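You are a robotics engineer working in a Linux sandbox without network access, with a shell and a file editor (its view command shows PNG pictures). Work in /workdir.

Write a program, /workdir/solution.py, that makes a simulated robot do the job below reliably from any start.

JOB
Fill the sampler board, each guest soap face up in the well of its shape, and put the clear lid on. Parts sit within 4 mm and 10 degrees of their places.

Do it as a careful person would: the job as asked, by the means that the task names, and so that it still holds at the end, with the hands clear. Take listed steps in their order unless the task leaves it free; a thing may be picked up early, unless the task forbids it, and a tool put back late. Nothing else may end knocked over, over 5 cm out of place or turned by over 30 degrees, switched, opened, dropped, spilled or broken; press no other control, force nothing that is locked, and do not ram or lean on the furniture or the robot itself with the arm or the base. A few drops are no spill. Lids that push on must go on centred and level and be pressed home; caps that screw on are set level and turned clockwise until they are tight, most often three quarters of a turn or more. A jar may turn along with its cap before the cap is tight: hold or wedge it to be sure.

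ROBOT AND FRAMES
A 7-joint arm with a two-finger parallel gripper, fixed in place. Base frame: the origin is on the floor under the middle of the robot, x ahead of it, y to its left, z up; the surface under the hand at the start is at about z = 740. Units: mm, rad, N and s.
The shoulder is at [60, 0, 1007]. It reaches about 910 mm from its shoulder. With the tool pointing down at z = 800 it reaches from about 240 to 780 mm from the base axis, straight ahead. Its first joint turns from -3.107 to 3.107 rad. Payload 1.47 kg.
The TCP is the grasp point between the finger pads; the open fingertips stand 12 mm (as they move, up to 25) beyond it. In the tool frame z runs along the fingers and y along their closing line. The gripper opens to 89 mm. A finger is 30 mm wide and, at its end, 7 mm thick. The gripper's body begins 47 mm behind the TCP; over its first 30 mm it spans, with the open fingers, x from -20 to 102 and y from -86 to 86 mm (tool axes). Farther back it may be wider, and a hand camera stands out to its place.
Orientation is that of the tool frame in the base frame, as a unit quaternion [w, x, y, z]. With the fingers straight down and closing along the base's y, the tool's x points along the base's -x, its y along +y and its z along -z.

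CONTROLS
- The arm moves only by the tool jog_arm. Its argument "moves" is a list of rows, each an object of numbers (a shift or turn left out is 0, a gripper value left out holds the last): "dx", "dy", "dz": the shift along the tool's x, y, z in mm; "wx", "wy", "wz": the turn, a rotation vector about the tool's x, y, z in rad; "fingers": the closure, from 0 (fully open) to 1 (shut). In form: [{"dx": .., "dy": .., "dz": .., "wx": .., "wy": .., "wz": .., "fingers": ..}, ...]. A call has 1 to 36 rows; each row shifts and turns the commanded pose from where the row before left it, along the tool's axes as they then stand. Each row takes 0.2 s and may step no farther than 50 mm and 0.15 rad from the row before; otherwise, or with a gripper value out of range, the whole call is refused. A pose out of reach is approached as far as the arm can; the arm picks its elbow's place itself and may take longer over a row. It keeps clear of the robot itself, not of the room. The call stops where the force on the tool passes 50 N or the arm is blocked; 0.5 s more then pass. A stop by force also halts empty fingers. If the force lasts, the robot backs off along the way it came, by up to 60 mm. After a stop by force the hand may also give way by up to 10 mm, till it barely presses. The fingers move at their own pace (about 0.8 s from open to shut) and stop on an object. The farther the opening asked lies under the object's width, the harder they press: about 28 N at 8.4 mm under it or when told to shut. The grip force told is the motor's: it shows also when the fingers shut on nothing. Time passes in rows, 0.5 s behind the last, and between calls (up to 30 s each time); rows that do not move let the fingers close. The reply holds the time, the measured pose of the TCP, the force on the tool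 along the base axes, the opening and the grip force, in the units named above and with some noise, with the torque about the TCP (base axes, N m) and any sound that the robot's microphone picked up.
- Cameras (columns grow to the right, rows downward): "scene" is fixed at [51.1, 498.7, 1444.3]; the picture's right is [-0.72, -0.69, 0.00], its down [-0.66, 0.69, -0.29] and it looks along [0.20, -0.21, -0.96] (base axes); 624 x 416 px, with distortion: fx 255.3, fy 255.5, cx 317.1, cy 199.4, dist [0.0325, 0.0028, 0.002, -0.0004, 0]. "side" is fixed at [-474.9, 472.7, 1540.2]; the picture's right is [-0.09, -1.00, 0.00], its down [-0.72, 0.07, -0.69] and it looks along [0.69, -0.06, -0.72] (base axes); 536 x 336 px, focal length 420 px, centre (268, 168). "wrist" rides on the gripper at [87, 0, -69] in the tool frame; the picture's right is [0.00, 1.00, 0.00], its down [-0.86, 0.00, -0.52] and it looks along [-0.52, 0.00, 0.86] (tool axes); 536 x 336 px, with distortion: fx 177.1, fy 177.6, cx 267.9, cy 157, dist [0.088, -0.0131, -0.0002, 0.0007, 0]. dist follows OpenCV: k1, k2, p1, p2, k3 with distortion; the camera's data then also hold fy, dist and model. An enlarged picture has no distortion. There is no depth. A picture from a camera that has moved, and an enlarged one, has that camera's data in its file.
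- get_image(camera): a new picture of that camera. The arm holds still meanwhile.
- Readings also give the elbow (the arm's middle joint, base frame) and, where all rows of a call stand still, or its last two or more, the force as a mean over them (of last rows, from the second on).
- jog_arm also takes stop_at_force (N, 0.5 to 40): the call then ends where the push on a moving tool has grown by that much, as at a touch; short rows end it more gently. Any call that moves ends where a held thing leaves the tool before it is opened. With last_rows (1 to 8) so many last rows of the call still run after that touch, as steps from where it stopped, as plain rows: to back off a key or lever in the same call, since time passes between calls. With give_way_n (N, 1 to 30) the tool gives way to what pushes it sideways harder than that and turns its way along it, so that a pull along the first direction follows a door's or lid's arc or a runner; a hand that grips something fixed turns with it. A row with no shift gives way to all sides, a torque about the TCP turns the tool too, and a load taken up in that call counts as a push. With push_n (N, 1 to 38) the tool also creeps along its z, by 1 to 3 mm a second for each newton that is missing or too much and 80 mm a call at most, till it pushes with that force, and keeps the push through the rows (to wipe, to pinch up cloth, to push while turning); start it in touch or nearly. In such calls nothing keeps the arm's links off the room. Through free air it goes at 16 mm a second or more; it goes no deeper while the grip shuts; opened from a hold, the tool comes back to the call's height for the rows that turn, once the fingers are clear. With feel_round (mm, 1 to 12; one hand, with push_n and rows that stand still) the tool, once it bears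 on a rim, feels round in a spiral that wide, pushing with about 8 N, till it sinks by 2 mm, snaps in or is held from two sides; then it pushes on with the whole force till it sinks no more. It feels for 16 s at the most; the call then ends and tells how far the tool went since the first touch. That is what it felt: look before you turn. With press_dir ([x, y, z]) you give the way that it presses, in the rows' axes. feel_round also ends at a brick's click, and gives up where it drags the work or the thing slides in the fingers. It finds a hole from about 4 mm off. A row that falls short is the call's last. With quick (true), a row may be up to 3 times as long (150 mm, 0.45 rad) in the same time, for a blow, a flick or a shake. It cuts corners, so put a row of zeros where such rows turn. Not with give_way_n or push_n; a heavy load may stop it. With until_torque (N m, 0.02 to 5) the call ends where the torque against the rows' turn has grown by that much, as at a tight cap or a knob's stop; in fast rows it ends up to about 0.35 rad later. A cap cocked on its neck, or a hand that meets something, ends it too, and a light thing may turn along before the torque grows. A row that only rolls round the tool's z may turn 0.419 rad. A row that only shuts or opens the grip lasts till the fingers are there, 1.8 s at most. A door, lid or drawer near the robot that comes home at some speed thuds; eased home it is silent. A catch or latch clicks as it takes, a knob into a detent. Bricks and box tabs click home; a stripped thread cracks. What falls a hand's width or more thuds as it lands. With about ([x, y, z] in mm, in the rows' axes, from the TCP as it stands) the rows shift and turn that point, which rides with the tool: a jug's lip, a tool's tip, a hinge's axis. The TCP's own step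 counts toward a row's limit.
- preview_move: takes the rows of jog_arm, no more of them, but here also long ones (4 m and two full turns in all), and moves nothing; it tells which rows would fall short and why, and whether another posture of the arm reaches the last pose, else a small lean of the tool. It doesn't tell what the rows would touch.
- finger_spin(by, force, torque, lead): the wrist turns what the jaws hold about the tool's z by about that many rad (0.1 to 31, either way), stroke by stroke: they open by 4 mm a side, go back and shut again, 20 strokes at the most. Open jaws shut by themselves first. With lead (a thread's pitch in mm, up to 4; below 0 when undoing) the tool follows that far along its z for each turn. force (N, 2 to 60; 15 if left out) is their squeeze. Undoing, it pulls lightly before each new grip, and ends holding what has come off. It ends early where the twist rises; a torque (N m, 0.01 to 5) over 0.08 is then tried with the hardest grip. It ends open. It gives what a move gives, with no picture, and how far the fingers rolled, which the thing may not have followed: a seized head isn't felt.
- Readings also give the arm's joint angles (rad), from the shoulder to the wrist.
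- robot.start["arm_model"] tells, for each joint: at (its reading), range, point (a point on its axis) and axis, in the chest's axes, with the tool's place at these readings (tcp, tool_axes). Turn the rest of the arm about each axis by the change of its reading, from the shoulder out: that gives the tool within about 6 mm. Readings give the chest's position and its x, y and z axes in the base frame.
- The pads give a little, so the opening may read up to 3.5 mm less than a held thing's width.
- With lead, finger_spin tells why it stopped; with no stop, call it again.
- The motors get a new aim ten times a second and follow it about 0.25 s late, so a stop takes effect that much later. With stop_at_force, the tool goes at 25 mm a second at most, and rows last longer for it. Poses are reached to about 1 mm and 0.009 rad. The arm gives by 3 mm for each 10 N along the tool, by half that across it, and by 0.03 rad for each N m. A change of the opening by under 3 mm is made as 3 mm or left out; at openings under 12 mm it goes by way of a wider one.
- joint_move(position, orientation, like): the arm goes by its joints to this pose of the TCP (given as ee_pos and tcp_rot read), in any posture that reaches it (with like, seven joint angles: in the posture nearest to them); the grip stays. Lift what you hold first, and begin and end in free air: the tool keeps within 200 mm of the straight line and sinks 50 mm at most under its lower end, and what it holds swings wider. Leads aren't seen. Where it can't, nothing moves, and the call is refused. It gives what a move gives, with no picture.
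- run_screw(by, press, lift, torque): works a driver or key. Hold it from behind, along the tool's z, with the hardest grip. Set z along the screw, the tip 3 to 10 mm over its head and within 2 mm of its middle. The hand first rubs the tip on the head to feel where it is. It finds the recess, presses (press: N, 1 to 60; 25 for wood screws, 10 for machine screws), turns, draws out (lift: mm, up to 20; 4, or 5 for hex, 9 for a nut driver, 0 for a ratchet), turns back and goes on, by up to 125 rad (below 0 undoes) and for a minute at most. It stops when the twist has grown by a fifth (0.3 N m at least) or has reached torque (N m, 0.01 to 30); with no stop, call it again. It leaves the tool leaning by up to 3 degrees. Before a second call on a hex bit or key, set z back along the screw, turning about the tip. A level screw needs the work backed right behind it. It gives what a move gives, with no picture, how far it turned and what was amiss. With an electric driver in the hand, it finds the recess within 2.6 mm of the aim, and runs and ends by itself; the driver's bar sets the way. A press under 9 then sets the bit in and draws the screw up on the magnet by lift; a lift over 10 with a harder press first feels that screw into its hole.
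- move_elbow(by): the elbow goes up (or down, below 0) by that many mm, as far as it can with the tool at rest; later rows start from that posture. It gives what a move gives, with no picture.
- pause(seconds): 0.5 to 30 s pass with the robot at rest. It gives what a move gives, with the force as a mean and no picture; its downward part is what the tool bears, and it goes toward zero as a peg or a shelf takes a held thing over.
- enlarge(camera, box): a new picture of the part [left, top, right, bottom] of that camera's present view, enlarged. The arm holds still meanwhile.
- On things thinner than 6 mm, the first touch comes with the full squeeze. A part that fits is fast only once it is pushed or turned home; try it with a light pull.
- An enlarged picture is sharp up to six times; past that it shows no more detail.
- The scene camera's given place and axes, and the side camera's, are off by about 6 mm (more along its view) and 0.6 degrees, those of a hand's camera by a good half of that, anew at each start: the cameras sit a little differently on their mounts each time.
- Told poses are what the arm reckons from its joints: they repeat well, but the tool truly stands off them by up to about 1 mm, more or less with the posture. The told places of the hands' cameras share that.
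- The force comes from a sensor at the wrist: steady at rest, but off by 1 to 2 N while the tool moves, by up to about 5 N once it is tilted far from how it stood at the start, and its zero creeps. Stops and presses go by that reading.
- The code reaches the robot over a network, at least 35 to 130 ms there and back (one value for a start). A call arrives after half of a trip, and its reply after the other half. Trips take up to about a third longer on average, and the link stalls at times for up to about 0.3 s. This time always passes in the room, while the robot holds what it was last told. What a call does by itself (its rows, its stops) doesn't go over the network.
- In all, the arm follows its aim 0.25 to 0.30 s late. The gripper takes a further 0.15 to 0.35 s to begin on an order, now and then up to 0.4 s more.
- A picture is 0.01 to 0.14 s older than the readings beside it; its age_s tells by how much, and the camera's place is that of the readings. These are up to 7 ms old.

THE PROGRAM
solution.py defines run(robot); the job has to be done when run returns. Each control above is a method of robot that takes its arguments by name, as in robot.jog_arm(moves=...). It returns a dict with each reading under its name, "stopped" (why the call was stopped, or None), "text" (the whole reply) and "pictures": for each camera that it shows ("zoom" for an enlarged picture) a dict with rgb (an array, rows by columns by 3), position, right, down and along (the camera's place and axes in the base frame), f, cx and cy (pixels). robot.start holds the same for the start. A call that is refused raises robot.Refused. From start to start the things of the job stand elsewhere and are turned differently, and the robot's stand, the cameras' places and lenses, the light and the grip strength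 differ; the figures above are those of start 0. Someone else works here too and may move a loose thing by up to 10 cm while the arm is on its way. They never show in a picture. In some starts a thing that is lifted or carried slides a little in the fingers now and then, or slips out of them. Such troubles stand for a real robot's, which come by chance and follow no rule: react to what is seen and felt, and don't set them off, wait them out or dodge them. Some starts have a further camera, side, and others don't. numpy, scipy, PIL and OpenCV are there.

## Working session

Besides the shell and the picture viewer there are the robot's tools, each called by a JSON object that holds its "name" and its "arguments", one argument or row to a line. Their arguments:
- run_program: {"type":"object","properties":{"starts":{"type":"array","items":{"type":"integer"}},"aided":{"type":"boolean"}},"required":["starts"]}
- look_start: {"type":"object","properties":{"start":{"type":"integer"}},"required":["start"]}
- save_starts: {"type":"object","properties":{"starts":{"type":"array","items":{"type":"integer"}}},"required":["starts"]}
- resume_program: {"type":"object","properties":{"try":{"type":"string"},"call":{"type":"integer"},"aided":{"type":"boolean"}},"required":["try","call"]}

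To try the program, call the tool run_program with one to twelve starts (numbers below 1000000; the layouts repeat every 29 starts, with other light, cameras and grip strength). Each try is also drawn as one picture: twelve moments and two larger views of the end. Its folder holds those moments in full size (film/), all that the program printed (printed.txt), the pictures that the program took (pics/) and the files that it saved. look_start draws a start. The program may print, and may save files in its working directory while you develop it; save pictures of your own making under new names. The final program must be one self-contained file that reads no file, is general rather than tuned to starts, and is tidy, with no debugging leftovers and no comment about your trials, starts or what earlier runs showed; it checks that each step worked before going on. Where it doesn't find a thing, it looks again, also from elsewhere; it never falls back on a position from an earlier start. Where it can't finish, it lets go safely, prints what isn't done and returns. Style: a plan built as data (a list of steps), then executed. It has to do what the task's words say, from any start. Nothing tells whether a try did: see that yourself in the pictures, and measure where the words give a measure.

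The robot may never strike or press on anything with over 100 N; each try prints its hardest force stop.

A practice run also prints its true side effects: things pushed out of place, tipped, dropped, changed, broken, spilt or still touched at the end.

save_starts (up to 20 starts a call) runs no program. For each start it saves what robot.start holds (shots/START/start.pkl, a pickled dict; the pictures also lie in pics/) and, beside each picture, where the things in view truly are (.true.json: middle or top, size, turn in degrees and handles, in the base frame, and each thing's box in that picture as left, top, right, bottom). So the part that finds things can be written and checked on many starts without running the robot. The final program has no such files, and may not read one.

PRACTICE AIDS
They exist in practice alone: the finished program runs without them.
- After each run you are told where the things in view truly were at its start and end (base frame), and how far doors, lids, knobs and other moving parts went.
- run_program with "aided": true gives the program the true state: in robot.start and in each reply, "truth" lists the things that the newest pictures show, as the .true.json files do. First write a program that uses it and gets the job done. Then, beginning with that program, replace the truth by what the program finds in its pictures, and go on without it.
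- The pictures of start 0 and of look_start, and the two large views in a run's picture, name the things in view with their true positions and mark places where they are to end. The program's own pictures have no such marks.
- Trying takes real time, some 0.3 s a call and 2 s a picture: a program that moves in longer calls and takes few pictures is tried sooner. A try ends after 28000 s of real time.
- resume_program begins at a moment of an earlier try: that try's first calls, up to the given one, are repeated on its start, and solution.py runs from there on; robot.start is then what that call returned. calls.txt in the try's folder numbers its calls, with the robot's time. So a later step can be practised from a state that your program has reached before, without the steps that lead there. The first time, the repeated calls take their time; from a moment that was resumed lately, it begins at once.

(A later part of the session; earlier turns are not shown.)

{"name": "run_program", "arguments": {
  "starts": [0,1,2,3]
}}

```text
start 0: the program ran to its end; ended at 334 s after 230 calls; force stops 0; side effects: none; picture: runs/009_start0/film.png
truly, at the start (base frame, mm): sampler board middle [345.0, 416.0, 750.0], turned -45.0 degrees; heart guest soap middle [235.0, 333.0, 752.0], turned 29.0 degrees; star guest soap middle [576.0, 300.0, 752.0], turned -42.0 degrees; hexagon guest soap middle [1.0, 579.0, 752.0], turned 60.0 degrees; oval guest soap middle [162.0, 679.0, 752.0], turned -128.0 degrees; moon guest soap middle [307.0, 297.0, 752.0], turned -1.0 degrees; clover guest soap middle [97.0, 638.0, 752.0], turned -29.0 degrees; drop guest soap middle [438.0, 526.0, 752.0], turned 156.0 degrees; square guest soap middle [-34.0, 728.0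, 752.0], turned 14.0 degrees; triangle guest soap middle [364.0, 570.0, 752.0], turned 133.0 degrees; diamond guest soap middle [367.0, 664.0, 752.0], turned 111.0 degrees; clear sampler lid middle [564.0, 58.0, 771.0], turned -54.0 degrees
truly, at the end (base frame, mm): sampler board middle [345.0, 416.0, 750.0], turned -45.0 degrees; heart guest soap middle [286.0, 518.0, 762.0], turned -45.0 degrees; star guest soap middle [326.0, 479.0, 762.0], turned 27.0 degrees; hexagon guest soap middle [367.0, 437.0, 762.0], turned 15.0 degrees; oval guest soap middle [497.0, 468.0, 752.0], turned 135.0 degrees; moon guest soap middle [447.0, 357.0, 762.0], turned -45.0 degrees; clover guest soap middle [243.0, 476.0, 762.0], turned -45.0 degrees; drop guest soap middle [284.0, 435.0, 762.0], turned -45.0 degrees; square guest soap middle [324.0, 395.0, 762.0], turned -45.0 degrees; triangle guest soap middle [360.0, 355.0, 762.0], turned 75.0 degrees; diamond guest soap middle [404.0, 315.0, 762.0], turned 135.0 degrees; clear sampler lid middle [564.0, 58.0, 771.0], turned -54.0 degrees
 as much as was asked; the commanded po [-0.2, -0.3, 0.6] 28.8
   [184] short [ 0.43  0.02  1.69 -3.71  0.99  1.92]
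   [188] fit is_seated      q 1.00 n  53 [-0.12 -0.49  0.12  0.23  0.33 -5.47]
done: seat the drop soap
   [191] fit_standing_soap oval q 0.98 n 180 face 1.00 [ 0.54  0.53 -0.13]
   [193] fit measure        q 0.95 n 164 [ 0.37 -0.5  -0.15 -0.03 -0.18 -3.44]
   [196] fit measure        q 0.87 n 154 [-0.13 -0.37 -0.03 -0.   -0.21  1.37]
   [196] pick_soap ('oval', array([161.89, 679.03, 740.05]), 'lean 0.00 width 28.0 opening 28.0 roll 0.73', array([ 0.45, -0.28,  1.21,  1.55, -4.03, -1.42]))
   [198] fit_held_soap q 0.89 n 155 [ -0.5   -0.02   0.48   3.08 -19.38   6.8 ]
   [199] fit see_board      q 1.00 n 199 [-0.02  0.14 -0.09 -0.4  -0.5   0.08]
   [199] misfit 1.62 [ -0.33  -1.5   58.52 -11.46  17.4   -5.04]
   [201] fit_held_soap q 0.87 n 155 [ 0.15  0.03 -0.17 -1.49  2.47 -4.92]
   [201] fit see_board      q 0.53 n  21 [ 0.08  0.02 -0.02 -0.    0.03  0.13]
seat the oval soap: the board is not to be seen
   [204] fit_held_soap q 0.92 n 155 [-0.12 -0.03  0.11 -0.24 -1.72  1.89]
   [206] stop: stopped in row 12: the force on the tool changed by as much as was asked; the commanded po [-0.2, 0.0, -0.3] 28.0
   [206] short [ 0.37  0.31  4.89  3.72  1.6  -1.9 ]
   [212] fit_standing_soap oval q 0.94 n 159 face 1.00 [ 0.23  0.35 -0.3 ]
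   [214] fit measure        q 0.97 n 164 [ 0.11  0.2  -0.12 -0.03  0.09 -3.49]
   [217] fit measure        q 0.89 n 161 [ 0.76 -1.12  0.02 -0.07  0.14 -1.04]
   [217] pick_soap ('oval', array([497.85, 467.81, 739.87]), 'lean 0.00 width 28.0 opening 28.0 roll -0.33', array([-0.57, -0.29,  0.36,  5.02,  2.61,  4.06]))
   [219] fit_held_soap q 0.90 n 161 [ -0.38  -0.06   0.39   1.77 -10.21   4.35]
   [220] fit see_board      q 1.00 n 204 [ 0.07  0.04  0.15 -0.01 -0.25  0.53]
   [220] misfit 0.92 [ 0.13 -0.91 59.52 -8.2   7.07 -0.22]
   [222] fit_held_soap q 0.91 n 155 [-0.03  0.04 -0.06 -1.57 -9.74 -7.32]
   [222] fit see_board      q 0.57 n  23 [-0.13  0.05  0.02 -0.01 -0.03  0.07]
seat the oval soap: the board is not to be seen
   [225] fit_held_soap q 0.94 n 155 [-0.03  0.02  0.01 -3.58  2.33 -1.7 ]
   [227] stop: stopped in row 13: the force on the tool changed by as much as was asked; the commanded po [-0.1, -0.1, 0.2] 28.0
   [227] short [ 0.11  0.52  5.2  -0.06 -6.04 -0.16]
NOT DONE: seat the oval soap
NOT DONE: check the wells
NOT DONE: put the lid on
NOT DONE: check the lid
calls 230 pics 102 real 255 cpu 26

start 1: the program ran to its end; ended at 378 s after 262 calls; force stops 0; side effects: none; picture: runs/009_start1/film.png
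truly, at the start (base frame, mm): sampler board middle [593.0, 200.0, 750.0], turned 147.0 degrees; heart guest soap middle [386.0, 375.0, 752.0], turned -111.0 degrees; star guest soap middle [606.0, -19.0, 752.0], turned 11.0 degrees; hexagon guest soap middle [491.0, 433.0, 752.0], turned -160.0 degrees; oval guest soap middle [563.0, 570.0, 752.0], turned 83.0 degrees; moon guest soap middle [415.0, -104.0, 752.0], turned 111.0 degrees; clover guest soap middle [608.0, 380.0, 752.0], turned 1.0 degrees; drop guest soap middle [701.0, -48.0, 752.0], turned -100.0 degrees; square guest soap middle [758.0, 418.0, 752.0], turned -4.0 degrees; triangle guest soap middle [398.0, 530.0, 752.0], turned -11.0 degrees; diamond guest soap middle [709.0, 552.0, 752.0], turned 161.0 degrees; clear sampler lid middle [505.0, -307.0, 771.0], turned 43.0 degrees
truly, at the end (base frame, mm): sampler board middle [594.0, 200.0, 750.0], turned 147.0 degrees; heart guest soap middle [674.0, 113.0, 762.0], turned 147.0 degrees; star guest soap middle [626.0, 146.0, 762.0], turned 3.0 degrees; hexagon guest soap middle [578.0, 175.0, 762.0], turned 147.0 degrees; oval guest soap middle [530.0, 207.0, 762.0], turned 148.0 degrees; moon guest soap middle [483.0, 237.0, 762.0], turned 148.0 degrees; clover guest soap middle [707.0, 164.0, 762.0], turned -32.0 degrees; drop guest soap middle [657.0, 195.0, 762.0], turned 148.0 degrees; square guest soap middle [610.0, 226.0, 762.0], turned -33.0 degrees; triangle guest soap middle [568.0, 256.0, 762.0], turned -93.0 degrees; diamond guest soap middle [515.0, 288.0, 762.0], turned 147.0 degrees; clear sampler lid middle [594.0, 201.0, 780.0], turned 147.0 degrees
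,  2.36]))
   [231] fit_held_soap q 0.86 n 154 [ 0.04  0.02 -0.03  0.22  2.7  -1.82]
   [232] fit see_board      q 1.00 n 331 [ 0.4   0.22  0.04 -0.52 -0.29  0.53]
   [232] misfit 0.51 [ 0.36  0.29 58.33  4.75 -0.03 -3.05]
   [234] fit_held_soap q 0.88 n 154 [ 0.02 -0.03 -0.02 -0.15 -0.86  0.72]
   [234] fit see_board      q 0.80 n  33 [-0.09  0.1   0.01 -0.06 -0.05 -0.83]
   [234] misfit 0.59 [ 0.22 -0.47 14.8  -4.97  0.31 -3.23]
   [238] fit is_seated      q 0.85 n  85 [ 0.09 -0.03 -0.37  1.9  -1.14  5.18]
done: seat the oval soap
   [240] fit see_board      q 0.99 n 116 [ 0.25  0.57 -0.06  0.01  0.    1.95]
   [241] fit see_board      q 1.00 n 150 [-0.21 -0.33 -0.08  0.02 -0.03 -1.46]
   [241] fit is_seated      q 1.00 n 113 [ 0.45  0.34 -0.18 -0.24  0.22  4.85]
   [241] fit is_seated      q 0.99 n  92 [ 0.16  0.2  -0.07 -0.04  0.12  3.28]
   [241] fit is_seated      q 1.00 n  81 [ 1.03 -0.21 -0.18  0.33  0.73 -6.8 ]
   [241] fit is_seated      q 0.97 n 117 [ 0.16 -0.41  0.07  1.06  0.28  0.24]
   [241] fit is_seated      q 0.99 n 114 [ 0.69 -0.1  -0.18  0.88  0.27 -0.15]
   [241] fit is_seated      q 0.97 n  89 [ 0.67 -0.18  0.09  0.34  0.74  0.02]
   [241] fit is_seated      q 0.98 n 108 [ 0.38  0.07 -0.1  -0.24  0.3  -6.98]
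   [241] fit is_seated      q 1.00 n 120 [ 0.06  0.35  0.03 -0.31  0.06  2.77]
   [241] fit is_seated      q 1.00 n  66 [-0.48  0.55 -0.1  -0.62 -0.45  7.85]
   [241] fit is_seated      q 1.00 n  86 [ 0.11  0.14 -0.09 -0.   -0.56  7.01]
done: check the wells
   [244] fit find_lid       q 0.78 n 400 [ 1.36  0.15 -0.28  0.24 -0.26 12.77]
   [246] fit measure        q 0.90 n 373 [-0.16 -0.62  0.54  0.22 -0.18 -3.75]
   [249] fit measure        q 1.00 n 248 [-0.55  0.07  0.04 -0.01  0.08 -1.37]
   [252] fit_held_lid q 1.00 n 250 [ 0.26 -0.01 -0.03  0.57 -0.72 -4.56]
   [253] fit see_board      q 0.88 n 260 [-0.07 -0.06  0.03  0.25 -0.38 -0.13]
   [253] misfit 1.54 [ 0.95  0.98 59.87  0.34 -3.09  1.02]
   [256] fit_held_lid q 1.00 n 249 [ 0.07 -0.01 -0.04 -0.13 -0.29  0.58]
   [256] fit see_board      q 0.83 n 108 [ 0.1  -0.18  0.03 -0.07 -0.18 -0.13]
   [256] misfit 0.63 [-0.16 -0.57 14.77 -0.73  6.26  0.23]
   [257] stop: stopped in row 13: the force on the tool changed by as much as was asked; the commanded po [-0.6, -0.1, -2.0] 27.6
   [257] short [0.73 0.13 2.03 1.2  0.74 1.07]
done: put the lid on
   [262] fit check_lid      q 0.92 n 417 [-0.44  0.78  0.23  3.2  -6.43  3.42]
done: check the lid
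calls 262 pics 117 real 284 cpu 28

start 2: the program ran to its end; ended at 362 s after 232 calls; force stops 0; side effects: none; picture: runs/009_start2/film.png
truly, at the start (base frame, mm): sampler board middle [418.0, 223.0, 750.0], turned 2.0 degrees; heart guest soap middle [469.0, 679.0, 752.0], turned -36.0 degrees; star guest soap middle [424.0, 96.0, 752.0], turned -66.0 degrees; hexagon guest soap middle [340.0, 452.0, 752.0], turned -17.0 degrees; oval guest soap middle [545.0, 397.0, 752.0], turned -113.0 degrees; moon guest soap middle [666.0, 59.0, 752.0], turned 139.0 degrees; clover guest soap middle [353.0, 637.0, 752.0], turned -104.0 degrees; drop guest soap middle [578.0, 75.0, 752.0], turned -62.0 degrees; square guest soap middle [461.0, 482.0, 752.0], turned -101.0 degrees; triangle guest soap middle [300.0, 366.0, 752.0], turned 43.0 degrees; diamond guest soap middle [557.0, 489.0, 752.0], turned -19.0 degrees; clear sampler lid middle [544.0, -174.0, 771.0], turned -45.0 degrees
truly, at the end (base frame, mm): sampler board middle [418.0, 223.0, 750.0], turned 2.0 degrees; heart guest soap middle [303.0, 248.0, 762.0], turned 2.0 degrees; star guest soap middle [362.0, 251.0, 762.0], turned -69.0 degrees; hexagon guest soap middle [417.0, 253.0, 762.0], turned -58.0 degrees; oval guest soap middle [471.0, 383.0, 752.0], turned 2.0 degrees; moon guest soap middle [530.0, 257.0, 762.0], turned 3.0 degrees; clover guest soap middle [306.0, 188.0, 762.0], turned -87.0 degrees; drop guest soap middle [362.0, 191.0, 762.0], turned 3.0 degrees; square guest soap middle [420.0, 192.0, 762.0], turned -178.0 degrees; triangle guest soap middle [477.0, 200.0, 762.0], turned 3.0 degrees; diamond guest soap middle [534.0, 198.0, 762.0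], turned 3.0 degrees; clear sampler lid middle [544.0, -174.0, 771.0], turned -45.0 degrees
ool changed by as much as was asked; the commanded po [-0.2, 0.0, 0.4] 28.8
   [186] short [ 0.14  0.4   1.97 -3.13  4.02 -0.57]
   [190] fit is_seated      q 1.00 n  73 [-0.29  0.09 -0.05 -0.3  -0.72  3.38]
done: seat the drop soap
   [193] fit_standing_soap oval q 0.96 n 186 face 1.00 [ 0.04  0.87 -0.33]
   [195] fit measure        q 0.92 n 170 [ 0.17  0.05 -0.01  0.1   0.14 -7.67]
   [198] fit measure        q 0.88 n 155 [ 0.49  1.31 -0.06  0.15  0.05 -4.02]
   [198] pick_soap ('oval', array([543.58, 398.14, 740.21]), 'lean 0.00 width 28.0 opening 28.1 roll -0.85', array([ 0.32, -0.13,  1.4 , -4.01,  0.31,  4.73]))
   [200] fit_held_soap q 0.85 n 155 [ -0.22   0.07   0.09  -6.97  -8.63 -11.68]
   [201] fit see_board      q 1.00 n 216 [ 0.05  0.18 -0.15  0.65 -0.51 -0.02]
   [201] misfit 0.60 [-0.3   0.39 58.96 -2.81 -5.73  6.14]
   [203] fit_held_soap q 0.84 n 154 [ 0.14 -0.03 -0.25 -1.32 -3.8   1.13]
   [203] fit see_board      q 0.60 n  25 [-0.14 -0.02  0.    0.   -0.02  0.24]
seat the oval soap: the board is not to be seen
   [206] fit_held_soap q 0.88 n 154 [-0.24  0.02  0.3  -2.4  -0.62  0.04]
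   [208] stop: stopped in row 12: the force on the tool changed by as much as was asked; the commanded po [-0.2, 0.1, 0.4] 28.1
   [208] short [ 0.29 -0.24  5.41  3.25 -2.23  2.74]
   [214] fit_standing_soap oval q 0.99 n 159 face 1.00 [-0.5   0.39 -0.26]
   [216] fit measure        q 0.99 n 170 [-0.06 -0.5  -0.04 -0.01 -0.06 -0.46]
   [219] fit measure        q 0.87 n 153 [-0.55 -0.25  0.05 -0.13  0.02  0.68]
   [219] pick_soap ('oval', array([469.89, 383.3 , 740.28]), 'lean 0.00 width 28.0 opening 28.1 roll 0.95', array([-1.47, -0.22, -0.22, -2.97, -2.59, -4.53]))
   [221] fit_held_soap q 0.87 n 153 [-0.3   0.05  0.36 -4.03 -2.04 -4.91]
   [222] fit see_board      q 1.00 n 202 [-0.   -0.01  0.15  0.15 -0.37 -0.61]
   [222] misfit 1.02 [-0.87  0.4  59.13 -0.78  1.37  2.84]
   [224] fit_held_soap q 0.86 n 153 [ 0.21 -0.04 -0.29  3.36 -2.07  4.07]
   [224] fit see_board      q 0.45 n  21 [-0.1   0.03 -0.01 -0.01 -0.01  0.31]
seat the oval soap: the board is not to be seen
   [227] fit_held_soap q 0.86 n 153 [-0.26  0.02  0.31 -1.46 -2.05 -0.59]
   [229] stop: stopped in row 12: the force on the tool changed by as much as was asked; the commanded po [-0.2, -0.3, 0.5] 28.1
   [229] short [ 0.13  0.7   5.17  1.32 -3.81 -2.26]
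NOT DONE: seat the oval soap
NOT DONE: check the wells
NOT DONE: put the lid on
NOT DONE: check the lid
calls 232 pics 100 real 275 cpu 26

start 3: the program ran to its end; ended at 331 s after 221 calls; force stops 0; side effects: none; picture: runs/009_start3/film.png
truly, at the start (base frame, mm): sampler board middle [500.0, 115.0, 750.0], turned -91.0 degrees; heart guest soap middle [523.0, 335.0, 752.0], turned -176.0 degrees; star guest soap middle [637.0, -38.0, 752.0], turned -88.0 degrees; hexagon guest soap middle [377.0, 259.0, 752.0], turned -63.0 degrees; oval guest soap middle [696.0, 448.0, 752.0], turned 154.0 degrees; moon guest soap middle [330.0, -234.0, 752.0], turned 21.0 degrees; clover guest soap middle [759.0, 316.0, 752.0], turned -51.0 degrees; drop guest soap middle [514.0, -82.0, 752.0], turned 115.0 degrees; square guest soap middle [338.0, 96.0, 752.0], turned -72.0 degrees; triangle guest soap middle [705.0, 52.0, 752.0], turned 90.0 degrees; diamond guest soap middle [439.0, 372.0, 752.0], turned -91.0 degrees; clear sampler lid middle [604.0, -257.0, 771.0], turned -170.0 degrees
truly, at the end (base frame, mm): sampler board middle [500.0, 115.0, 750.0], turned -91.0 degrees; heart guest soap middle [532.0, 228.0, 762.0], turned -91.0 degrees; star guest soap middle [534.0, 171.0, 762.0], turned -91.0 degrees; hexagon guest soap middle [531.0, 114.0, 762.0], turned -92.0 degrees; oval guest soap middle [656.0, 72.0, 752.0], turned 89.0 degrees; moon guest soap middle [529.0, 1.0, 762.0], turned -91.0 degrees; clover guest soap middle [472.0, 230.0, 762.0], turned -1.0 degrees; drop guest soap middle [472.0, 172.0, 762.0], turned -91.0 degrees; square guest soap middle [471.0, 115.0, 762.0], turned -91.0 degrees; triangle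 guest soap middle [467.0, 54.0, 762.0], turned 149.0 degrees; diamond guest soap middle [469.0, 2.0, 762.0], turned -91.0 degrees; clear sampler lid middle [604.0, -257.0, 771.0], turned -170.0 degrees
8
   [175] short [ 0.04 -0.22  1.94 -3.52 -3.27 -1.96]
   [179] fit is_seated      q 1.00 n  98 [-0.06 -0.18  0.18 -0.38  1.09 -3.09]
done: seat the drop soap
   [182] fit_standing_soap oval q 1.00 n 117 face 1.00 [-0.11  0.03 -0.14]
   [184] fit measure        q 0.99 n 155 [-0.07 -0.02 -0.19 -0.07 -0.01  0.15]
   [187] fit measure        q 0.83 n 151 [-1.02  0.23 -0.05 -0.07  0.01  5.37]
   [187] fit_standing_soap oval q 0.83 n 151 face 1.00 [-1.02  0.23 -0.05]
   [187] pick_soap ('oval', array([695.43, 447.93, 740.33]), 'lean 0.30 width 28.0 opening 28.0 roll 0.58', array([-0.47, -0.16,  0.13,  2.98, -2.35, -2.69]))
   [189] fit_held_soap q 0.87 n 151 [-0.07 -0.02  0.09  0.97 -3.22  1.87]
   [190] fit see_board      q 0.99 n 178 [-0.37 -0.33  0.08 -0.48 -0.38  0.58]
   [190] misfit 0.89 [-0.35  0.8  58.65  1.06  4.72  0.71]
   [192] fit_held_soap q 0.90 n 151 [ 0.04 -0.02 -0.02  0.22  2.76  2.16]
   [192] fit see_board      q 0.42 n  17 [ 0.11  0.19 -0.01 -0.02  0.02  0.76]
seat the oval soap: the board is not to be seen
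   [195] fit_held_soap q 0.91 n 151 [ 0.    0.01  0.01 -0.46  1.26 -2.9 ]
   [197] stop: stopped in row 12: the force on the tool changed by as much as was asked; the commanded po [-0.3, -0.1, 0.2] 28.0
   [197] short [ 0.32  0.12  5.5   1.83 -1.81  2.62]
   [203] fit_standing_soap oval q 0.99 n 159 face 1.00 [ 0.34  0.25 -0.27]
   [205] fit measure        q 0.93 n 170 [-0.25  0.2  -0.11  0.07  0.08 -1.05]
   [208] fit measure        q 0.89 n 155 [-0.1   0.34  0.06  0.06  0.17 -3.26]
   [208] pick_soap ('oval', array([655.64,  72.07, 740.19]), 'lean 0.00 width 28.0 opening 28.0 roll -0.05', array([ 0.86, -0.15,  0.33,  1.21,  4.14,  4.41]))
   [210] fit_held_soap q 0.87 n 156 [ -0.42  -0.04   0.38   4.59 -14.83   5.82]
   [211] fit see_board      q 1.00 n 222 [ 0.1   0.27  0.08  0.37 -0.33 -0.27]
   [211] misfit 1.54 [-1.38  0.37 58.52  4.36 13.98 -7.53]
   [213] fit_held_soap q 0.91 n 163 [ 0.11  0.   -0.16  3.86  2.58 -1.38]
   [213] fit see_board      q 0.55 n  22 [-0.04  0.02  0.01 -0.01 -0.01 -0.12]
seat the oval soap: the board is not to be seen
   [216] fit_held_soap q 0.91 n 160 [-0.11 -0.02  0.11  1.47 -2.94 -1.48]
   [218] stop: stopped in row 12: the force on the tool changed by as much as was asked; the commanded po [-0.1, 0.0, 0.3] 28.0
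   [218] short [-0.12 -0.46  5.47  3.16  1.   -0.56]
NOT DONE: seat the oval soap
NOT DONE: check the wells
NOT DONE: put the lid on
NOT DONE: check the lid
calls 221 pics 95 real 251 cpu 24
```

```bash
cd /workdir/runs && for r in 009_*; do echo == $r; grep -vE "fit (see_board|measure|is_seated) +q (0\.[89]|1\.)|misfit|done:|short|stop:" $r/printed.txt | cut -c1-190; done
```

```text
== 009_start0
   [2] fit see_board      q 0.58 n 950 [ -2.56  -2.78  -2.42  -3.77   1.49 -20.93]
   [2] fit see_board      q 0.58 n 950 [-0.57 -0.78 -2.41 -3.89  1.52 13.96]
   [12] solve_mount (array([ 1.48,  0.96, -3.22,  6.45, -0.51, -2.53]), array([345.53, 415.2 , 740.18]), np.float64(-45.08), np.float64(0.38))
   [15] fit_standing_soap moon q 0.97 n 189 face 1.00 [ 1.97 -1.42 -0.16]
   [20] pick_soap ('moon', array([308.25, 296.42, 740.02]), 'lean 0.00 width 44.0 opening 44.0 roll -0.84', array([-0.29, -0.24,  0.26, -0.24, -0.19,  4.37]))
   [22] fit_held_soap q 0.92 n 192 [ -0.2   -0.01  -0.08   1.71 -18.84   3.49]
   [25] fit_held_soap q 0.97 n 192 [ 0.13 -0.03 -0.06  0.79  5.    1.54]
   [25] fit see_board      q 0.78 n  54 [-0.21 -0.12  0.11 -0.07 -0.15 -0.65]
   [25] fit see_board      q 0.01 n  72 [ 0.06  0.02 -0.02  0.01  0.01  0.1 ]
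   [25] fit see_board      q 0.04 n  70 [-0.06 -0.01  0.02 -0.01 -0.02 -0.09]
   [33] fit_standing_soap star q 0.95 n 208 face 1.00 [ 0.26 -0.58 -0.07]
   [38] pick_soap ('star', array([575.65, 298.87, 740.11]), 'lean 0.00 width 38.8 opening 39.2 roll 0.02', array([-0.37, -0.47, -0.08,  1.14,  3.38, -3.23]))
   [40] fit_held_soap q 0.95 n 192 [-0.06  0.01  0.03  0.39  2.79  1.12]
   [43] fit_held_soap q 0.98 n 192 [ 0.12  0.01 -0.15 -1.14 -1.92  1.5 ]
   [50] fit_standing_soap triangle q 0.98 n 186 face 1.00 [-0.21  0.33 -0.15]
   [55] pick_soap ('triangle', array([367.78, 573.09, 740.03]), 'lean 0.00 width 36.7 opening 36.8 roll 0.13', array([ 0.58, -0.32,  0.14, -0.17,  2.79,  2.85]))
   [57] fit_held_soap q 0.93 n 151 [ -0.38   0.1    0.14  -1.65 -17.73   0.18]
   [60] fit_held_soap q 0.99 n 151 [-0.03 -0.02  0.23 -2.    3.15 -3.77]
   [67] fit_standing_soap heart q 0.99 n 193 face 1.00 [ 2.17 -1.91 -0.22]
   [72] fit_standing_soap heart q 0.86 n 170 face 0.85 [0.13 0.28 0.03]
   [72] pick_soap ('heart', array([235.08, 332.72, 739.96]), 'lean 0.00 width 35.7 opening 35.5 roll 0.26', array([ 0.63, -0.24,  0.31,  1.96,  0.24, -7.81]))
   [74] fit_held_soap q 0.88 n 172 [-0.23 -0.15  0.19  0.44 -4.77 12.2 ]
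   [77] fit_held_soap q 0.84 n 173 [ 0.24  0.02 -0.11  2.02  8.05 -1.46]
   [84] fit_standing_soap hexagon q 1.00 n 186 face 1.00 [ 0.51 -0.18 -0.16]
   [89] pick_soap ('hexagon', array([  0.75, 578.19, 740.01]), 'lean 0.00 width 36.4 opening 36.5 roll -0.28', array([ 0.55, -0.31,  0.12,  0.  , -2.  , -2.13]))
   [91] fit_held_soap q 0.86 n 159 [-0.03  0.03 -0.02  4.51 -2.92  5.11]
   [94] fit_held_soap q 0.94 n 159 [-0.01 -0.07  0.03  1.23 -1.28 -3.05]
   [101] fit_standing_soap clover q 0.95 n 188 face 1.00 [0.15 0.04 0.04]
   [106] pick_soap ('clover', array([ 97.15, 637.66, 740.21]), 'lean 0.00 width 34.4 opening 34.5 roll 0.17', array([ 1.  , -0.15, -0.33, -3.86,  1.  ,  3.87]))
   [108] fit_held_soap q 0.91 n 164 [-0.1   0.02  0.08 -0.72  1.89 -3.12]
   [111] fit_held_soap q 0.95 n 163 [ 0.15 -0.02 -0.08  0.63  1.77 -1.17]
   [118] fit_standing_soap diamond q 1.00 n 149 face 1.00 [0.06 0.98 0.14]
   [123] fit_standing_soap diamond q 0.84 n 138 face 0.98 [ 0.52 -0.43  0.05]
   [123] pick_soap ('diamond', array([367.76, 663.14, 740.31]), 'lean 0.15 width 28.9 opening 28.8 roll -0.28', array([ 0.13, -0.25, -0.17, -1.31,  0.5 ,  2.38]))
   [125] fit_held_soap q 0.80 n 138 [-0.16  0.07  0.01  1.39 -4.01 -4.9 ]
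   [128] fit_held_soap q 0.80 n 138 [ 0.06 -0.05  0.01  2.74  1.75  3.8 ]
   [135] fit_standing_soap square q 0.79 n 158 face 1.00 [-0.1   1.1  -0.32]
   [140] fit_standing_soap square q 0.84 n 114 face 1.00 [-0.16 -0.18  0.09]
   [140] pick_soap ('square', array([-33.47, 727.34, 739.85]), 'lean 0.15 width 34.0 opening 34.0 roll -0.03', array([ 0.74, -0.25,  0.31, -0.06,  0.31,  1.62]))
   [142] fit_held_soap q 0.90 n 114 [ 0.16  0.06 -0.26  1.12 -7.98 -4.31]
   [145] fit_held_soap q 0.97 n 114 [ -0.17   0.1    0.07   0.19 -14.62   7.27]
   [152] fit_standing_soap drop q 0.90 n 163 face 1.00 [-0.67 -2.48  0.05]
   [157] pick_soap ('drop', array([438.92, 526.22, 740.23]), 'lean 0.00 width 29.0 opening 28.8 roll -0.29', array([ 0.58, -0.38,  0.14, -0.91,  0.29, 10.71]))
   [159] fit_held_soap q 0.95 n 162 [ -0.17   0.09   0.    -5.63 -11.85  -9.26]
   [162] fit_held_soap q 0.96 n 162 [ 0.06  0.07 -0.04 -2.69 -0.54  2.25]
   [162] fit see_board      q 0.57 n  24 [-0.12  0.03 -0.04 -0.01 -0.05 -0.02]
   [162] fit see_board      q 0.00 n  16 [ 0.  0.  0.  0. -0. -0.]
   [162] fit see_board      q 0.00 n  17 [ 0.  0.  0.  0.  0. -0.]
seat the drop soap: the board is not to be seen
   [165] fit_held_soap q 0.94 n 162 [-0.14  0.02  0.09 -1.53 -4.21 -3.71]
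   [173] fit_standing_soap drop q 0.98 n 159 face 1.00 [0.68 2.12 0.28]
   [178] pick_soap ('drop', array([163.63, 386.37, 740.45]), 'lean 0.00 width 29.0 opening 28.8 roll -0.79', array([ 0.02, -0.25, -0.02,  0.45, -0.62, -4.38]))
   [180] fit_held_soap q 0.93 n 174 [ 0.11  0.02 -0.12  0.02  5.46 -2.11]
   [183] fit_held_soap q 0.91 n 174 [-0.02 -0.01  0.03  0.48 -3.64  1.45]
   [191] fit_standing_soap oval q 0.98 n 180 face 1.00 [ 0.54  0.53 -0.13]
   [196] pick_soap ('oval', array([161.89, 679.03, 740.05]), 'lean 0.00 width 28.0 opening 28.0 roll 0.73', array([ 0.45, -0.28,  1.21,  1.55, -4.03, -1.42]))
   [198] fit_held_soap q 0.89 n 155 [ -0.5   -0.02   0.48   3.08 -19.38   6.8 ]
   [201] fit_held_soap q 0.87 n 155 [ 0.15  0.03 -0.17 -1.49  2.47 -4.92]
   [201] fit see_board      q 0.53 n  21 [ 0.08  0.02 -0.02 -0.    0.03  0.13]
seat the oval soap: the board is not to be seen
   [204] fit_held_soap q 0.92 n 155 [-0.12 -0.03  0.11 -0.24 -1.72  1.89]
   [212] fit_standing_soap oval q 0.94 n 159 face 1.00 [ 0.23  0.35 -0.3 ]
   [217] pick_soap ('oval', array([497.85, 467.81, 739.87]), 'lean 0.00 width 28.0 opening 28.0 roll -0.33', array([-0.57, -0.29,  0.36,  5.02,  2.61,  4.06]))
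   [219] fit_held_soap q 0.90 n 161 [ -0.38  -0.06   0.39   1.77 -10.21   4.35]
   [222] fit_held_soap q 0.91 n 155 [-0.03  0.04 -0.06 -1.57 -9.74 -7.32]
   [222] fit see_board      q 0.57 n  23 [-0.13  0.05  0.02 -0.01 -0.03  0.07]
seat the oval soap: the board is not to be seen
   [225] fit_held_soap q 0.94 n 155 [-0.03  0.02  0.01 -3.58  2.33 -1.7 ]
NOT DONE: seat the oval soap
NOT DONE: check the wells
NOT DONE: put the lid on
NOT DONE: check the lid
calls 230 pics 102 real 255 cpu 26
== 009_start1
   [12] solve_mount (array([-1.76,  2.35, -0.71, -5.49,  4.38, -2.37]), array([593.33, 200.46, 740.14]), np.float64(146.9), np.float64(0.56))
   [16] fit_standing_soap moon q 0.97 n 198 face 1.00 [ 0.33  1.01 -0.18]
   [21] pick_soap ('moon', array([ 414.33, -103.02,  739.96]), 'lean 0.00 width 44.0 opening 44.0 roll -0.85', array([ 0.36, -0.14,  0.39,  0.96,  2.82, 17.47]))
   [23] fit_held_soap q 0.97 n 202 [ 0.06 -0.   -0.38  1.73 -6.3   2.07]
   [26] fit_held_soap q 0.99 n 202 [ 0.1  -0.05 -0.08  2.67  0.09  3.17]
   [28] fit_held_soap q 0.99 n 202 [-0.01  0.    0.01  0.78 -0.22  1.29]
   [35] fit_standing_soap star q 0.99 n 194 face 1.00 [ 0.1  -0.41 -0.01]
   [40] pick_soap ('star', array([606.33, -20.52, 740.13]), 'lean 0.00 width 38.8 opening 38.8 roll 0.37', array([-0.17, -0.41, -0.18, -4.81,  0.96, -0.5 ]))
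   [42] fit_held_soap q 0.95 n 183 [-0.16 -0.01  0.11  3.77 -9.51  0.89]
   [45] fit_held_soap q 0.93 n 184 [ 0.   -0.02  0.06 -0.35  3.64  0.57]
   [53] fit_standing_soap triangle q 0.98 n 188 face 1.00 [-0.36  1.01 -0.14]
   [58] pick_soap ('triangle', array([397.11, 525.49, 740.  ]), 'lean 0.00 width 36.7 opening 36.9 roll 0.78', array([ 0.12, -0.34, -0.81,  2.75,  2.82,  3.07]))
   [60] fit_held_soap q 0.90 n 176 [-0.12 -0.    0.07  2.76  8.38  4.26]
   [63] fit_held_soap q 0.93 n 176 [-0.06 -0.07  0.02  2.61 -3.09 -0.43]
   [70] fit_standing_soap heart q 1.00 n 176 face 1.00 [-2.18  1.96 -0.24]
   [75] pick_soap ('heart', array([386.49, 374.6 , 739.9 ]), 'lean 0.00 width 37.3 opening 37.2 roll 0.31', array([-0.44, -0.38,  0.35,  1.52,  1.25, -1.47]))
   [77] fit_held_soap q 0.92 n 181 [-0.01 -0.    0.05  3.05  3.07 -1.4 ]
   [80] fit_held_soap q 0.97 n 181 [ 0.01 -0.03  0.02  1.18 -0.75 -0.11]
   [87] fit_standing_soap hexagon q 1.00 n 186 face 0.99 [ 0.02 -0.08 -0.24]
   [92] pick_soap ('hexagon', array([491.19, 432.71, 739.9 ]), 'lean 0.00 width 36.4 opening 36.3 roll 0.08', array([ 0.02, -0.35,  0.49,  0.27,  1.48,  2.02]))
   [94] fit_held_soap q 0.89 n 159 [ -0.31   0.08   0.17  -2.59 -21.58   0.12]
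   [97] fit_held_soap q 0.93 n 158 [ 0.13 -0.06  0.05  2.99 14.25 -0.78]
   [104] fit_standing_soap clover q 0.94 n 195 face 1.00 [-0.06 -0.26 -0.06]
   [109] pick_soap ('clover', array([607.96, 380.31, 740.08]), 'lean 0.00 width 34.4 opening 34.4 roll 0.20', array([-1.06, -0.21,  0.14, -3.54,  1.89,  2.51]))
   [111] fit_held_soap q 0.91 n 163 [-0.17  0.02  0.06  1.89 -9.71  0.84]
   [114] fit_held_soap q 0.95 n 163 [ 0.02 -0.03  0.04  0.36  2.13  0.04]
   [114] fit see_board      q 0.71 n  41 [-0.08  0.22  0.01 -0.07 -0.07  0.21]
   [114] fit see_board      q 0.00 n  22 [ 0.05  0.   -0.02 -0.01  0.01 -0.16]
   [114] fit see_board      q 0.07 n  46 [-0.17  0.38  0.07 -0.07  0.   -0.62]
   [121] fit_standing_soap diamond q 1.00 n 149 face 1.00 [-1.2  -0.79 -0.05]
   [126] pick_soap ('diamond', array([709.55, 551.31, 740.09]), 'lean 0.67 width 28.9 opening 28.8 roll -0.01', array([-0.91, -0.56, -0.85, -4.43,  0.42,  2.82]))
   [128] fit_held_soap q 0.87 n 93 [ -0.43   0.01   0.17   0.74 -12.84  -0.98]
   [136] fit_standing_soap diamond q 1.00 n 172 face 1.00 [0.97 0.6  0.03]
   [141] pick_soap ('diamond', array([559.17, 402.59, 740.17]), 'lean 0.00 width 28.9 opening 28.8 roll 0.01', array([-0.42, -0.36,  0.46, -5.15, -2.25, 12.12]))
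   [143] fit_held_soap q 0.93 n 147 [ -0.33   0.16   0.14  -4.71 -13.37  -4.11]
   [146] fit_held_soap q 0.92 n 147 [-0.15 -0.03  0.16 -1.13 -6.88 -2.28]
   [154] fit_standing_soap square q 1.00 n 130 face 0.99 [-1.04 -0.82 -0.29]
   [159] pick_soap ('square', array([758.16, 418.04, 739.85]), 'lean 0.60 width 34.0 opening 34.1 roll -0.84', array([-0.76, -0.14,  0.26, -6.15,  2.77,  1.14]))
   [161] fit_held_soap q 1.00 n 95 [  0.36   0.1   -0.57  -1.8  -14.08 -10.26]
   [169] fit_standing_soap square q 0.91 n 184 face 1.00 [ 1.67  1.6  -0.04]
   [174] pick_soap ('square', array([558.8 , 402.77, 740.1 ]), 'lean 0.00 width 34.0 opening 34.1 roll 0.76', array([-0.26, -0.29,  0.18, -2.5 ,  3.35, -0.27]))
   [176] fit_held_soap q 0.99 n 112 [ 0.53  0.07 -0.37  0.54  9.07  3.83]
   [179] fit_held_soap q 0.97 n 112 [-0.1   0.09  0.13  1.45 -0.97  0.2 ]
   [186] fit_standing_soap drop q 0.94 n 140 face 1.00 [ 4.12 -0.69  0.1 ]
   [191] pick_soap ('drop', array([700.33, -47.05, 740.24]), 'lean 0.00 width 29.0 opening 28.8 roll 0.13', array([ 0.09, -0.28, -0.03,  3.47,  3.38,  3.12]))
   [193] fit_held_soap q 0.94 n 172 [  0.03   0.02  -0.13  -2.67 -10.35  -1.14]
   [196] fit_held_soap q 0.97 n 172 [-0.03 -0.01  0.12 -0.57  0.23  0.12]
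   [203] fit_standing_soap oval q 1.00 n 145 face 1.00 [-0.11  0.67 -0.26]
   [208] pick_soap ('oval', array([563.69, 570.19, 739.88]), 'lean 0.38 width 28.0 opening 27.9 roll -1.07', array([-0.63, -0.21, -0.78, -2.24, -1.76, -1.96]))
   [210] fit_held_soap q 0.90 n 144 [-0.11 -0.04  0.06  0.76  4.11 -2.2 ]
   [213] fit_held_soap q 0.90 n 144 [ 0.03  0.06  0.05 -2.01  2.01 -3.64]
   [213] fit see_board      q 0.38 n  16 [ 0.04 -0.03  0.    0.    0.01  0.09]
   [213] fit see_board      q 0.00 n  21 [ 0.  0.  0.  0.  0. -0.]
   [213] fit see_board      q 0.00 n  24 [ 0.  0.  0.  0.  0. -0.]
seat the oval soap: the board is not to be seen
   [216] fit_held_soap q 0.96 n 144 [ 0.05 -0.03 -0.06  0.9  -1.68  1.11]
   [224] fit_standing_soap oval q 0.99 n 169 face 1.00 [-0.76  0.29 -0.29]
   [229] pick_soap ('oval', array([439.55, 130.54, 739.85]), 'lean 0.00 width 28.0 opening 27.9 roll 0.66', array([-0.75, -0.21, -0.18, -3.  ,  2.15,  2.36]))
   [231] fit_held_soap q 0.86 n 154 [ 0.04  0.02 -0.03  0.22  2.7  -1.82]
   [234] fit_held_soap q 0.88 n 154 [ 0.02 -0.03 -0.02 -0.15 -0.86  0.72]
   [244] fit find_lid       q 0.78 n 400 [ 1.36  0.15 -0.28  0.24 -0.26 12.77]
   [252] fit_held_lid q 1.00 n 250 [ 0.26 -0.01 -0.03  0.57 -0.72 -4.56]
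   [256] fit_held_lid q 1.00 n 249 [ 0.07 -0.01 -0.04 -0.13 -0.29  0.58]
   [262] fit check_lid      q 0.92 n 417 [-0.44  0.78  0.23  3.2  -6.43  3.42]
calls 262 pics 117 real 284 cpu 28
== 009_start2
   [12] solve_mount (array([-3.74,  0.28,  2.84,  3.73, -3.07,  4.4 ]), array([416.86, 224.05, 740.54]), np.float64(2.48), np.float64(0.98))
   [15] fit_standing_soap moon q 0.95 n 206 face 1.00 [-0.87  0.15 -0.07]
   [20] pick_soap ('moon', array([663.43,  61.95, 740.47]), 'lean 0.00 width 44.0 opening 43.9 roll 2.46', array([-0.87, -0.27, -0.3 ,  2.92, -2.31, -0.76]))
   [22] fit_held_soap q 0.91 n 190 [-0.12  0.01  0.   -2.34  2.85 -1.42]
   [25] fit_held_soap q 0.91 n 190 [ 0.2  -0.02 -0.15 -1.01  0.63 -0.91]
   [33] fit_standing_soap star q 0.94 n 195 face 1.00 [ 0.12 -0.   -0.06]
   [38] pick_soap ('star', array([421.91,  97.34, 740.49]), 'lean 0.00 width 38.8 opening 39.2 roll 0.69', array([-0.72,  0.12,  0.67, -5.28,  1.89, -3.  ]))
   [40] fit_held_soap q 0.96 n 193 [-0.24 -0.01  0.29  1.61  1.82 -2.26]
   [43] fit_held_soap q 0.97 n 192 [ 0.18 -0.04 -0.19  0.06 -1.29  3.3 ]
   [51] fit_standing_soap triangle q 0.98 n 187 face 1.00 [ 0.24  0.09 -0.13]
   [56] fit_standing_soap triangle q 0.84 n 176 face 1.00 [-0.95  0.7  -0.14]
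   [56] pick_soap ('triangle', array([302.16, 363.12, 740.41]), 'lean 0.00 width 36.7 opening 36.7 roll -0.04', array([-0.65, -0.24,  0.08, -1.04,  0.52, -1.98]))
   [58] fit_held_soap q 0.84 n 177 [-0.13  0.07  0.08  2.21 -1.07  0.58]
   [61] fit_held_soap q 0.91 n 176 [ 0.15 -0.12 -0.08  2.11  2.03  1.15]
   [68] fit_standing_soap heart q 1.00 n 124 face 1.00 [-2.31 -2.77 -0.2 ]
   [73] pick_soap ('heart', array([467.75, 680.26, 740.34]), 'lean 0.45 width 35.7 opening 35.6 roll 0.92', array([-0.77, -0.14, -0.55, -0.94, -0.31, -1.32]))
   [75] fit_held_soap q 0.97 n 142 [-0.1  -0.05  0.39  1.56 15.89  2.94]
   [83] fit_standing_soap heart q 0.97 n 196 face 1.00 [-3.   -1.52 -0.25]
   [88] pick_soap ('heart', array([414.9 , 380.98, 740.29]), 'lean 0.00 width 35.7 opening 35.6 roll -0.50', array([  0.43,  -0.12,   0.96,  -2.39,  -0.16, -16.2 ]))
   [90] fit_held_soap q 0.90 n 176 [-0.07 -0.18  0.18  2.18  9.72 10.36]
   [93] fit_held_soap q 0.81 n 178 [ 0.13  0.05 -0.09 -0.36  1.19 -3.96]
   [101] fit_standing_soap hexagon q 1.00 n 186 face 0.98 [ 0.04  0.39 -0.25]
   [106] pick_soap ('hexagon', array([337.93, 453.34, 740.3 ]), 'lean 0.00 width 36.4 opening 36.4 roll 0.32', array([-0.98, -0.32,  0.3 , -0.63, -4.91, -2.41]))
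   [108] fit_held_soap q 0.89 n 158 [-0.15  0.02  0.18  1.71  2.58  0.7 ]
   [111] fit_held_soap q 0.92 n 158 [ 0.15 -0.08 -0.08  3.55  1.05  1.12]
   [119] fit_standing_soap clover q 0.92 n 188 face 1.00 [-0.05  0.73  0.05]
   [124] pick_soap ('clover', array([351.79, 637.73, 740.59]), 'lean 0.00 width 34.4 opening 34.4 roll -0.54', array([ 0.76, -0.16,  0.28, -5.41, -0.21, -1.2 ]))
   [126] fit_held_soap q 0.93 n 165 [-0.37  0.02  0.2   2.24 -4.11  0.65]
   [129] fit_held_soap q 0.92 n 165 [ 0.2  -0.05 -0.11  1.84  1.14 -0.3 ]
   [137] fit_standing_soap diamond q 1.00 n 172 face 1.00 [0.9  0.7  0.07]
   [142] fit measure        q 0.74 n 137 [-0.46  0.23 -0.05  0.01  0.16 -8.72]
   [142] fit_standing_soap diamond q 0.82 n 147 face 0.99 [-0.85  1.4  -0.17]
   [142] pick_soap ('diamond', array([555.7 , 491.05, 740.62]), 'lean 0.00 width 28.9 opening 28.8 roll 0.02', array([-0.38, -0.61, -0.24, -0.09, -4.62, 15.05]))
   [144] fit_held_soap q 0.87 n 147 [-0.19  0.11  0.02 -4.52 -4.73 -5.89]
   [147] fit_held_soap q 0.87 n 147 [ 0.07  0.03  0.   -1.53  1.76  1.03]
   [155] fit_standing_soap square q 0.92 n 184 face 1.00 [ 1.04  1.63 -0.07]
   [160] pick_soap ('square', array([459.29, 483.03, 740.47]), 'lean 0.00 width 34.0 opening 34.0 roll 0.59', array([-1.66, -0.26,  0.22, -1.44, -3.67, -4.61]))
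   [162] fit_held_soap q 0.93 n 112 [ 0.4   0.03 -0.35  1.43 -2.7  -0.89]
   [165] fit_held_soap q 0.91 n 112 [ 0.19 -0.07 -0.16  0.07 -3.46 -3.95]
   [167] fit_held_soap q 0.95 n 111 [ 0.16 -0.03 -0.13 -0.97  9.36  1.27]
   [175] fit_standing_soap drop q 0.95 n 167 face 1.00 [2.9  0.48 0.15]
   [180] pick_soap ('drop', array([576.64,  76.39, 740.69]), 'lean 0.00 width 29.0 opening 28.8 roll 0.56', array([ 0.67, -0.14,  0.08, -1.09, -0.05,  9.55]))
   [182] fit_held_soap q 0.93 n 172 [ 0.07 -0.01 -0.05 -2.17  0.38  0.97]
   [185] fit_held_soap q 0.95 n 172 [ 0.15 -0.05 -0.1   1.47  4.67  0.5 ]
   [193] fit_standing_soap oval q 0.96 n 186 face 1.00 [ 0.04  0.87 -0.33]
   [198] pick_soap ('oval', array([543.58, 398.14, 740.21]), 'lean 0.00 width 28.0 opening 28.1 roll -0.85', array([ 0.32, -0.13,  1.4 , -4.01,  0.31,  4.73]))
   [200] fit_held_soap q 0.85 n 155 [ -0.22   0.07   0.09  -6.97  -8.63 -11.68]
   [203] fit_held_soap q 0.84 n 154 [ 0.14 -0.03 -0.25 -1.32 -3.8   1.13]
   [203] fit see_board      q 0.60 n  25 [-0.14 -0.02  0.    0.   -0.02  0.24]
seat the oval soap: the board is not to be seen
   [206] fit_held_soap q 0.88 n 154 [-0.24  0.02  0.3  -2.4  -0.62  0.04]
   [214] fit_standing_soap oval q 0.99 n 159 face 1.00 [-0.5   0.39 -0.26]
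   [219] pick_soap ('oval', array([469.89, 383.3 , 740.28]), 'lean 0.00 width 28.0 opening 28.1 roll 0.95', array([-1.47, -0.22, -0.22, -2.97, -2.59, -4.53]))
   [221] fit_held_soap q 0.87 n 153 [-0.3   0.05  0.36 -4.03 -2.04 -4.91]
   [224] fit_held_soap q 0.86 n 153 [ 0.21 -0.04 -0.29  3.36 -2.07  4.07]
   [224] fit see_board      q 0.45 n  21 [-0.1   0.03 -0.01 -0.01 -0.01  0.31]
seat the oval soap: the board is not to be seen
   [227] fit_held_soap q 0.86 n 153 [-0.26  0.02  0.31 -1.46 -2.05 -0.59]
NOT DONE: seat the oval soap
NOT DONE: check the wells
NOT DONE: put the lid on
NOT DONE: check the lid
calls 232 pics 100 real 275 cpu 26
== 009_start3
   [2] fit see_board      q 0.57 n 937 [  3.96  -7.85   2.98   0.37  -7.8  -18.78]
   [2] fit see_board      q 0.57 n 937 [ -2.03  -1.88   2.99   0.93  -7.93 -18.82]
   [12] solve_mount (array([-2.11, -0.51,  2.31, -2.98, -1.23, -2.14]), array([499.63, 114.9 , 740.47]), np.float64(-90.98), np.float64(0.5))
   [15] fit_standing_soap moon q 0.98 n 198 face 1.00 [ 0.69  0.75 -0.15]
   [20] pick_soap ('moon', array([ 331.01, -233.5 ,  740.31]), 'lean 0.00 width 44.0 opening 44.0 roll 0.33', array([ 0.37, -0.12,  0.21, -0.24, -1.82, -5.32]))
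   [22] fit_held_soap q 0.89 n 194 [ -0.26  -0.01   0.12   0.78 -16.69   3.38]
   [25] fit_held_soap q 0.95 n 193 [ 0.1  -0.01 -0.07 -0.24  3.11 -1.85]
   [33] fit_standing_soap star q 0.97 n 208 face 1.00 [-0.06 -0.7   0.  ]
   [38] pick_soap ('star', array([635.02, -37.51, 740.47]), 'lean 0.00 width 38.8 opening 38.7 roll -0.15', array([ 0.18,  0.12,  0.68, -0.53, -2.73,  1.36]))
   [40] fit_held_soap q 0.94 n 193 [-0.21 -0.    0.2  -0.59  0.05 -0.3 ]
   [43] fit_held_soap q 0.98 n 193 [ 0.11  0.01 -0.02  0.73  1.87 -1.44]
   [52] fit_standing_soap triangle q 0.96 n 187 face 1.00 [-0.1   0.67 -0.17]
   [57] pick_soap ('triangle', array([708.76,  52.28, 740.3 ]), 'lean 0.00 width 36.7 opening 36.8 roll -0.93', array([ 0.67, -0.2 ,  1.03,  0.65,  0.86, -1.43]))
   [59] fit_held_soap q 0.85 n 177 [-0.21  0.01  0.14  1.84  5.59  5.81]
   [62] fit_held_soap q 0.84 n 177 [ 0.07 -0.09  0.02  3.09  0.12 -0.08]
   [71] fit_standing_soap heart q 0.99 n 180 face 1.00 [-0.26  3.64 -0.25]
   [76] pick_soap ('heart', array([522.83, 334.98, 740.21]), 'lean 0.00 width 37.3 opening 37.1 roll -1.10', array([-0.06, -0.31, -0.18,  4.45,  3.59,  1.12]))
   [78] fit_held_soap q 0.92 n 181 [ 0.   -0.02  0.03  0.13  7.87 -2.79]
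   [81] fit_held_soap q 0.96 n 180 [ 0.11  0.   -0.09 -0.37  0.96 -0.49]
   [83] fit_held_soap q 0.96 n 181 [0.   0.   0.01 0.08 0.66 0.15]
   [92] fit_standing_soap hexagon q 0.97 n 171 face 0.98 [-0.3   0.04 -0.26]
   [97] pick_soap ('hexagon', array([376.51, 259.5 , 740.21]), 'lean 0.00 width 36.4 opening 36.5 roll 0.15', array([ 0.06, -0.14,  0.22, -4.53,  0.22, -6.77]))
   [99] fit_held_soap q 0.86 n 159 [-0.21  0.07  0.17  2.62 -5.92  2.56]
   [102] fit_held_soap q 0.94 n 159 [ 0.11 -0.04 -0.14  0.33  1.5  -3.87]
   [110] fit_standing_soap clover q 0.97 n 183 face 1.00 [-0.15  0.23  0.15]
   [115] pick_soap ('clover', array([758.43, 316.6 , 740.62]), 'lean 0.30 width 34.4 opening 34.4 roll -0.34', array([ 0.75, -0.12, -0.43, -2.21,  1.99,  0.1 ]))
   [117] fit_held_soap q 0.89 n 158 [ -0.09   0.02  -0.24  -4.32 -20.45  -6.48]
   [120] fit_held_soap q 0.94 n 157 [0.04 0.01 0.03 1.16 3.78 3.76]
   [127] fit_standing_soap diamond q 0.99 n 197 face 1.00 [ 0.12  1.28 -0.05]
   [132] fit_standing_soap diamond q 0.83 n 148 face 0.99 [-0.09  0.05 -0.18]
   [132] pick_soap ('diamond', array([438.54, 372.2 , 740.41]), 'lean 0.00 width 28.9 opening 28.8 roll 0.19', array([  0.08,   0.27,   0.24,   0.9 ,  -1.98, -19.22]))
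   [134] fit_held_soap q 0.95 n 148 [-0.19 -0.09  0.07  3.98 -1.79  4.13]
   [137] fit_held_soap q 0.86 n 148 [-0.08 -0.04  0.19  3.4   0.19 -0.78]
   [146] fit_standing_soap square q 0.96 n 184 face 1.00 [ 1.33  1.73 -0.04]
   [151] pick_soap ('square', array([337.23,  96.23, 740.43]), 'lean 0.00 width 34.0 opening 33.9 roll -0.08', array([ 0.39,  0.  ,  0.05, -6.61,  1.52, -3.62]))
   [153] fit_held_soap q 0.97 n 111 [ 0.07  0.   -0.14  0.57 -2.51 -1.4 ]
   [156] fit_held_soap q 0.96 n 111 [ -0.03   0.11   0.05   1.11 -17.59   6.68]
   [164] fit_standing_soap drop q 0.99 n 163 face 1.00 [-1.45 -2.01  0.23]
   [169] pick_soap ('drop', array([513.83, -81.33, 740.69]), 'lean 0.00 width 29.0 opening 28.8 roll -1.86', array([ 0.21, -0.23,  0.34, -1.5 , -2.33, -4.72]))
   [171] fit_held_soap q 0.88 n 158 [-0.06  0.11 -0.01 -0.59  0.41 -4.39]
   [174] fit_held_soap q 0.87 n 158 [ 0.06 -0.04 -0.03 -1.29  0.57  0.47]
   [174] fit see_board      q 0.70 n  33 [ 0.22  0.1  -0.08 -0.07  0.02 -0.67]
   [174] fit see_board      q 0.00 n  14 [0. 0. 0. 0. 0. 0.]
   [174] fit see_board      q 0.00 n  14 [0. 0. 0. 0. 0. 0.]
   [182] fit_standing_soap oval q 1.00 n 117 face 1.00 [-0.11  0.03 -0.14]
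   [187] fit_standing_soap oval q 0.83 n 151 face 1.00 [-1.02  0.23 -0.05]
   [187] pick_soap ('oval', array([695.43, 447.93, 740.33]), 'lean 0.30 width 28.0 opening 28.0 roll 0.58', array([-0.47, -0.16,  0.13,  2.98, -2.35, -2.69]))
   [189] fit_held_soap q 0.87 n 151 [-0.07 -0.02  0.09  0.97 -3.22  1.87]
   [192] fit_held_soap q 0.90 n 151 [ 0.04 -0.02 -0.02  0.22  2.76  2.16]
   [192] fit see_board      q 0.42 n  17 [ 0.11  0.19 -0.01 -0.02  0.02  0.76]
seat the oval soap: the board is not to be seen
   [195] fit_held_soap q 0.91 n 151 [ 0.    0.01  0.01 -0.46  1.26 -2.9 ]
   [203] fit_standing_soap oval q 0.99 n 159 face 1.00 [ 0.34  0.25 -0.27]
   [208] pick_soap ('oval', array([655.64,  72.07, 740.19]), 'lean 0.00 width 28.0 opening 28.0 roll -0.05', array([ 0.86, -0.15,  0.33,  1.21,  4.14,  4.41]))
   [210] fit_held_soap q 0.87 n 156 [ -0.42  -0.04   0.38   4.59 -14.83   5.82]
   [213] fit_held_soap q 0.91 n 163 [ 0.11  0.   -0.16  3.86  2.58 -1.38]
   [213] fit see_board      q 0.55 n  22 [-0.04  0.02  0.01 -0.01 -0.01 -0.12]
seat the oval soap: the board is not to be seen
   [216] fit_held_soap q 0.91 n 160 [-0.11 -0.02  0.11  1.47 -2.94 -1.48]
NOT DONE: seat the oval soap
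NOT DONE: check the wells
NOT DONE: put the lid on
NOT DONE: check the lid
calls 221 pics 95 real 251 cpu 24
```

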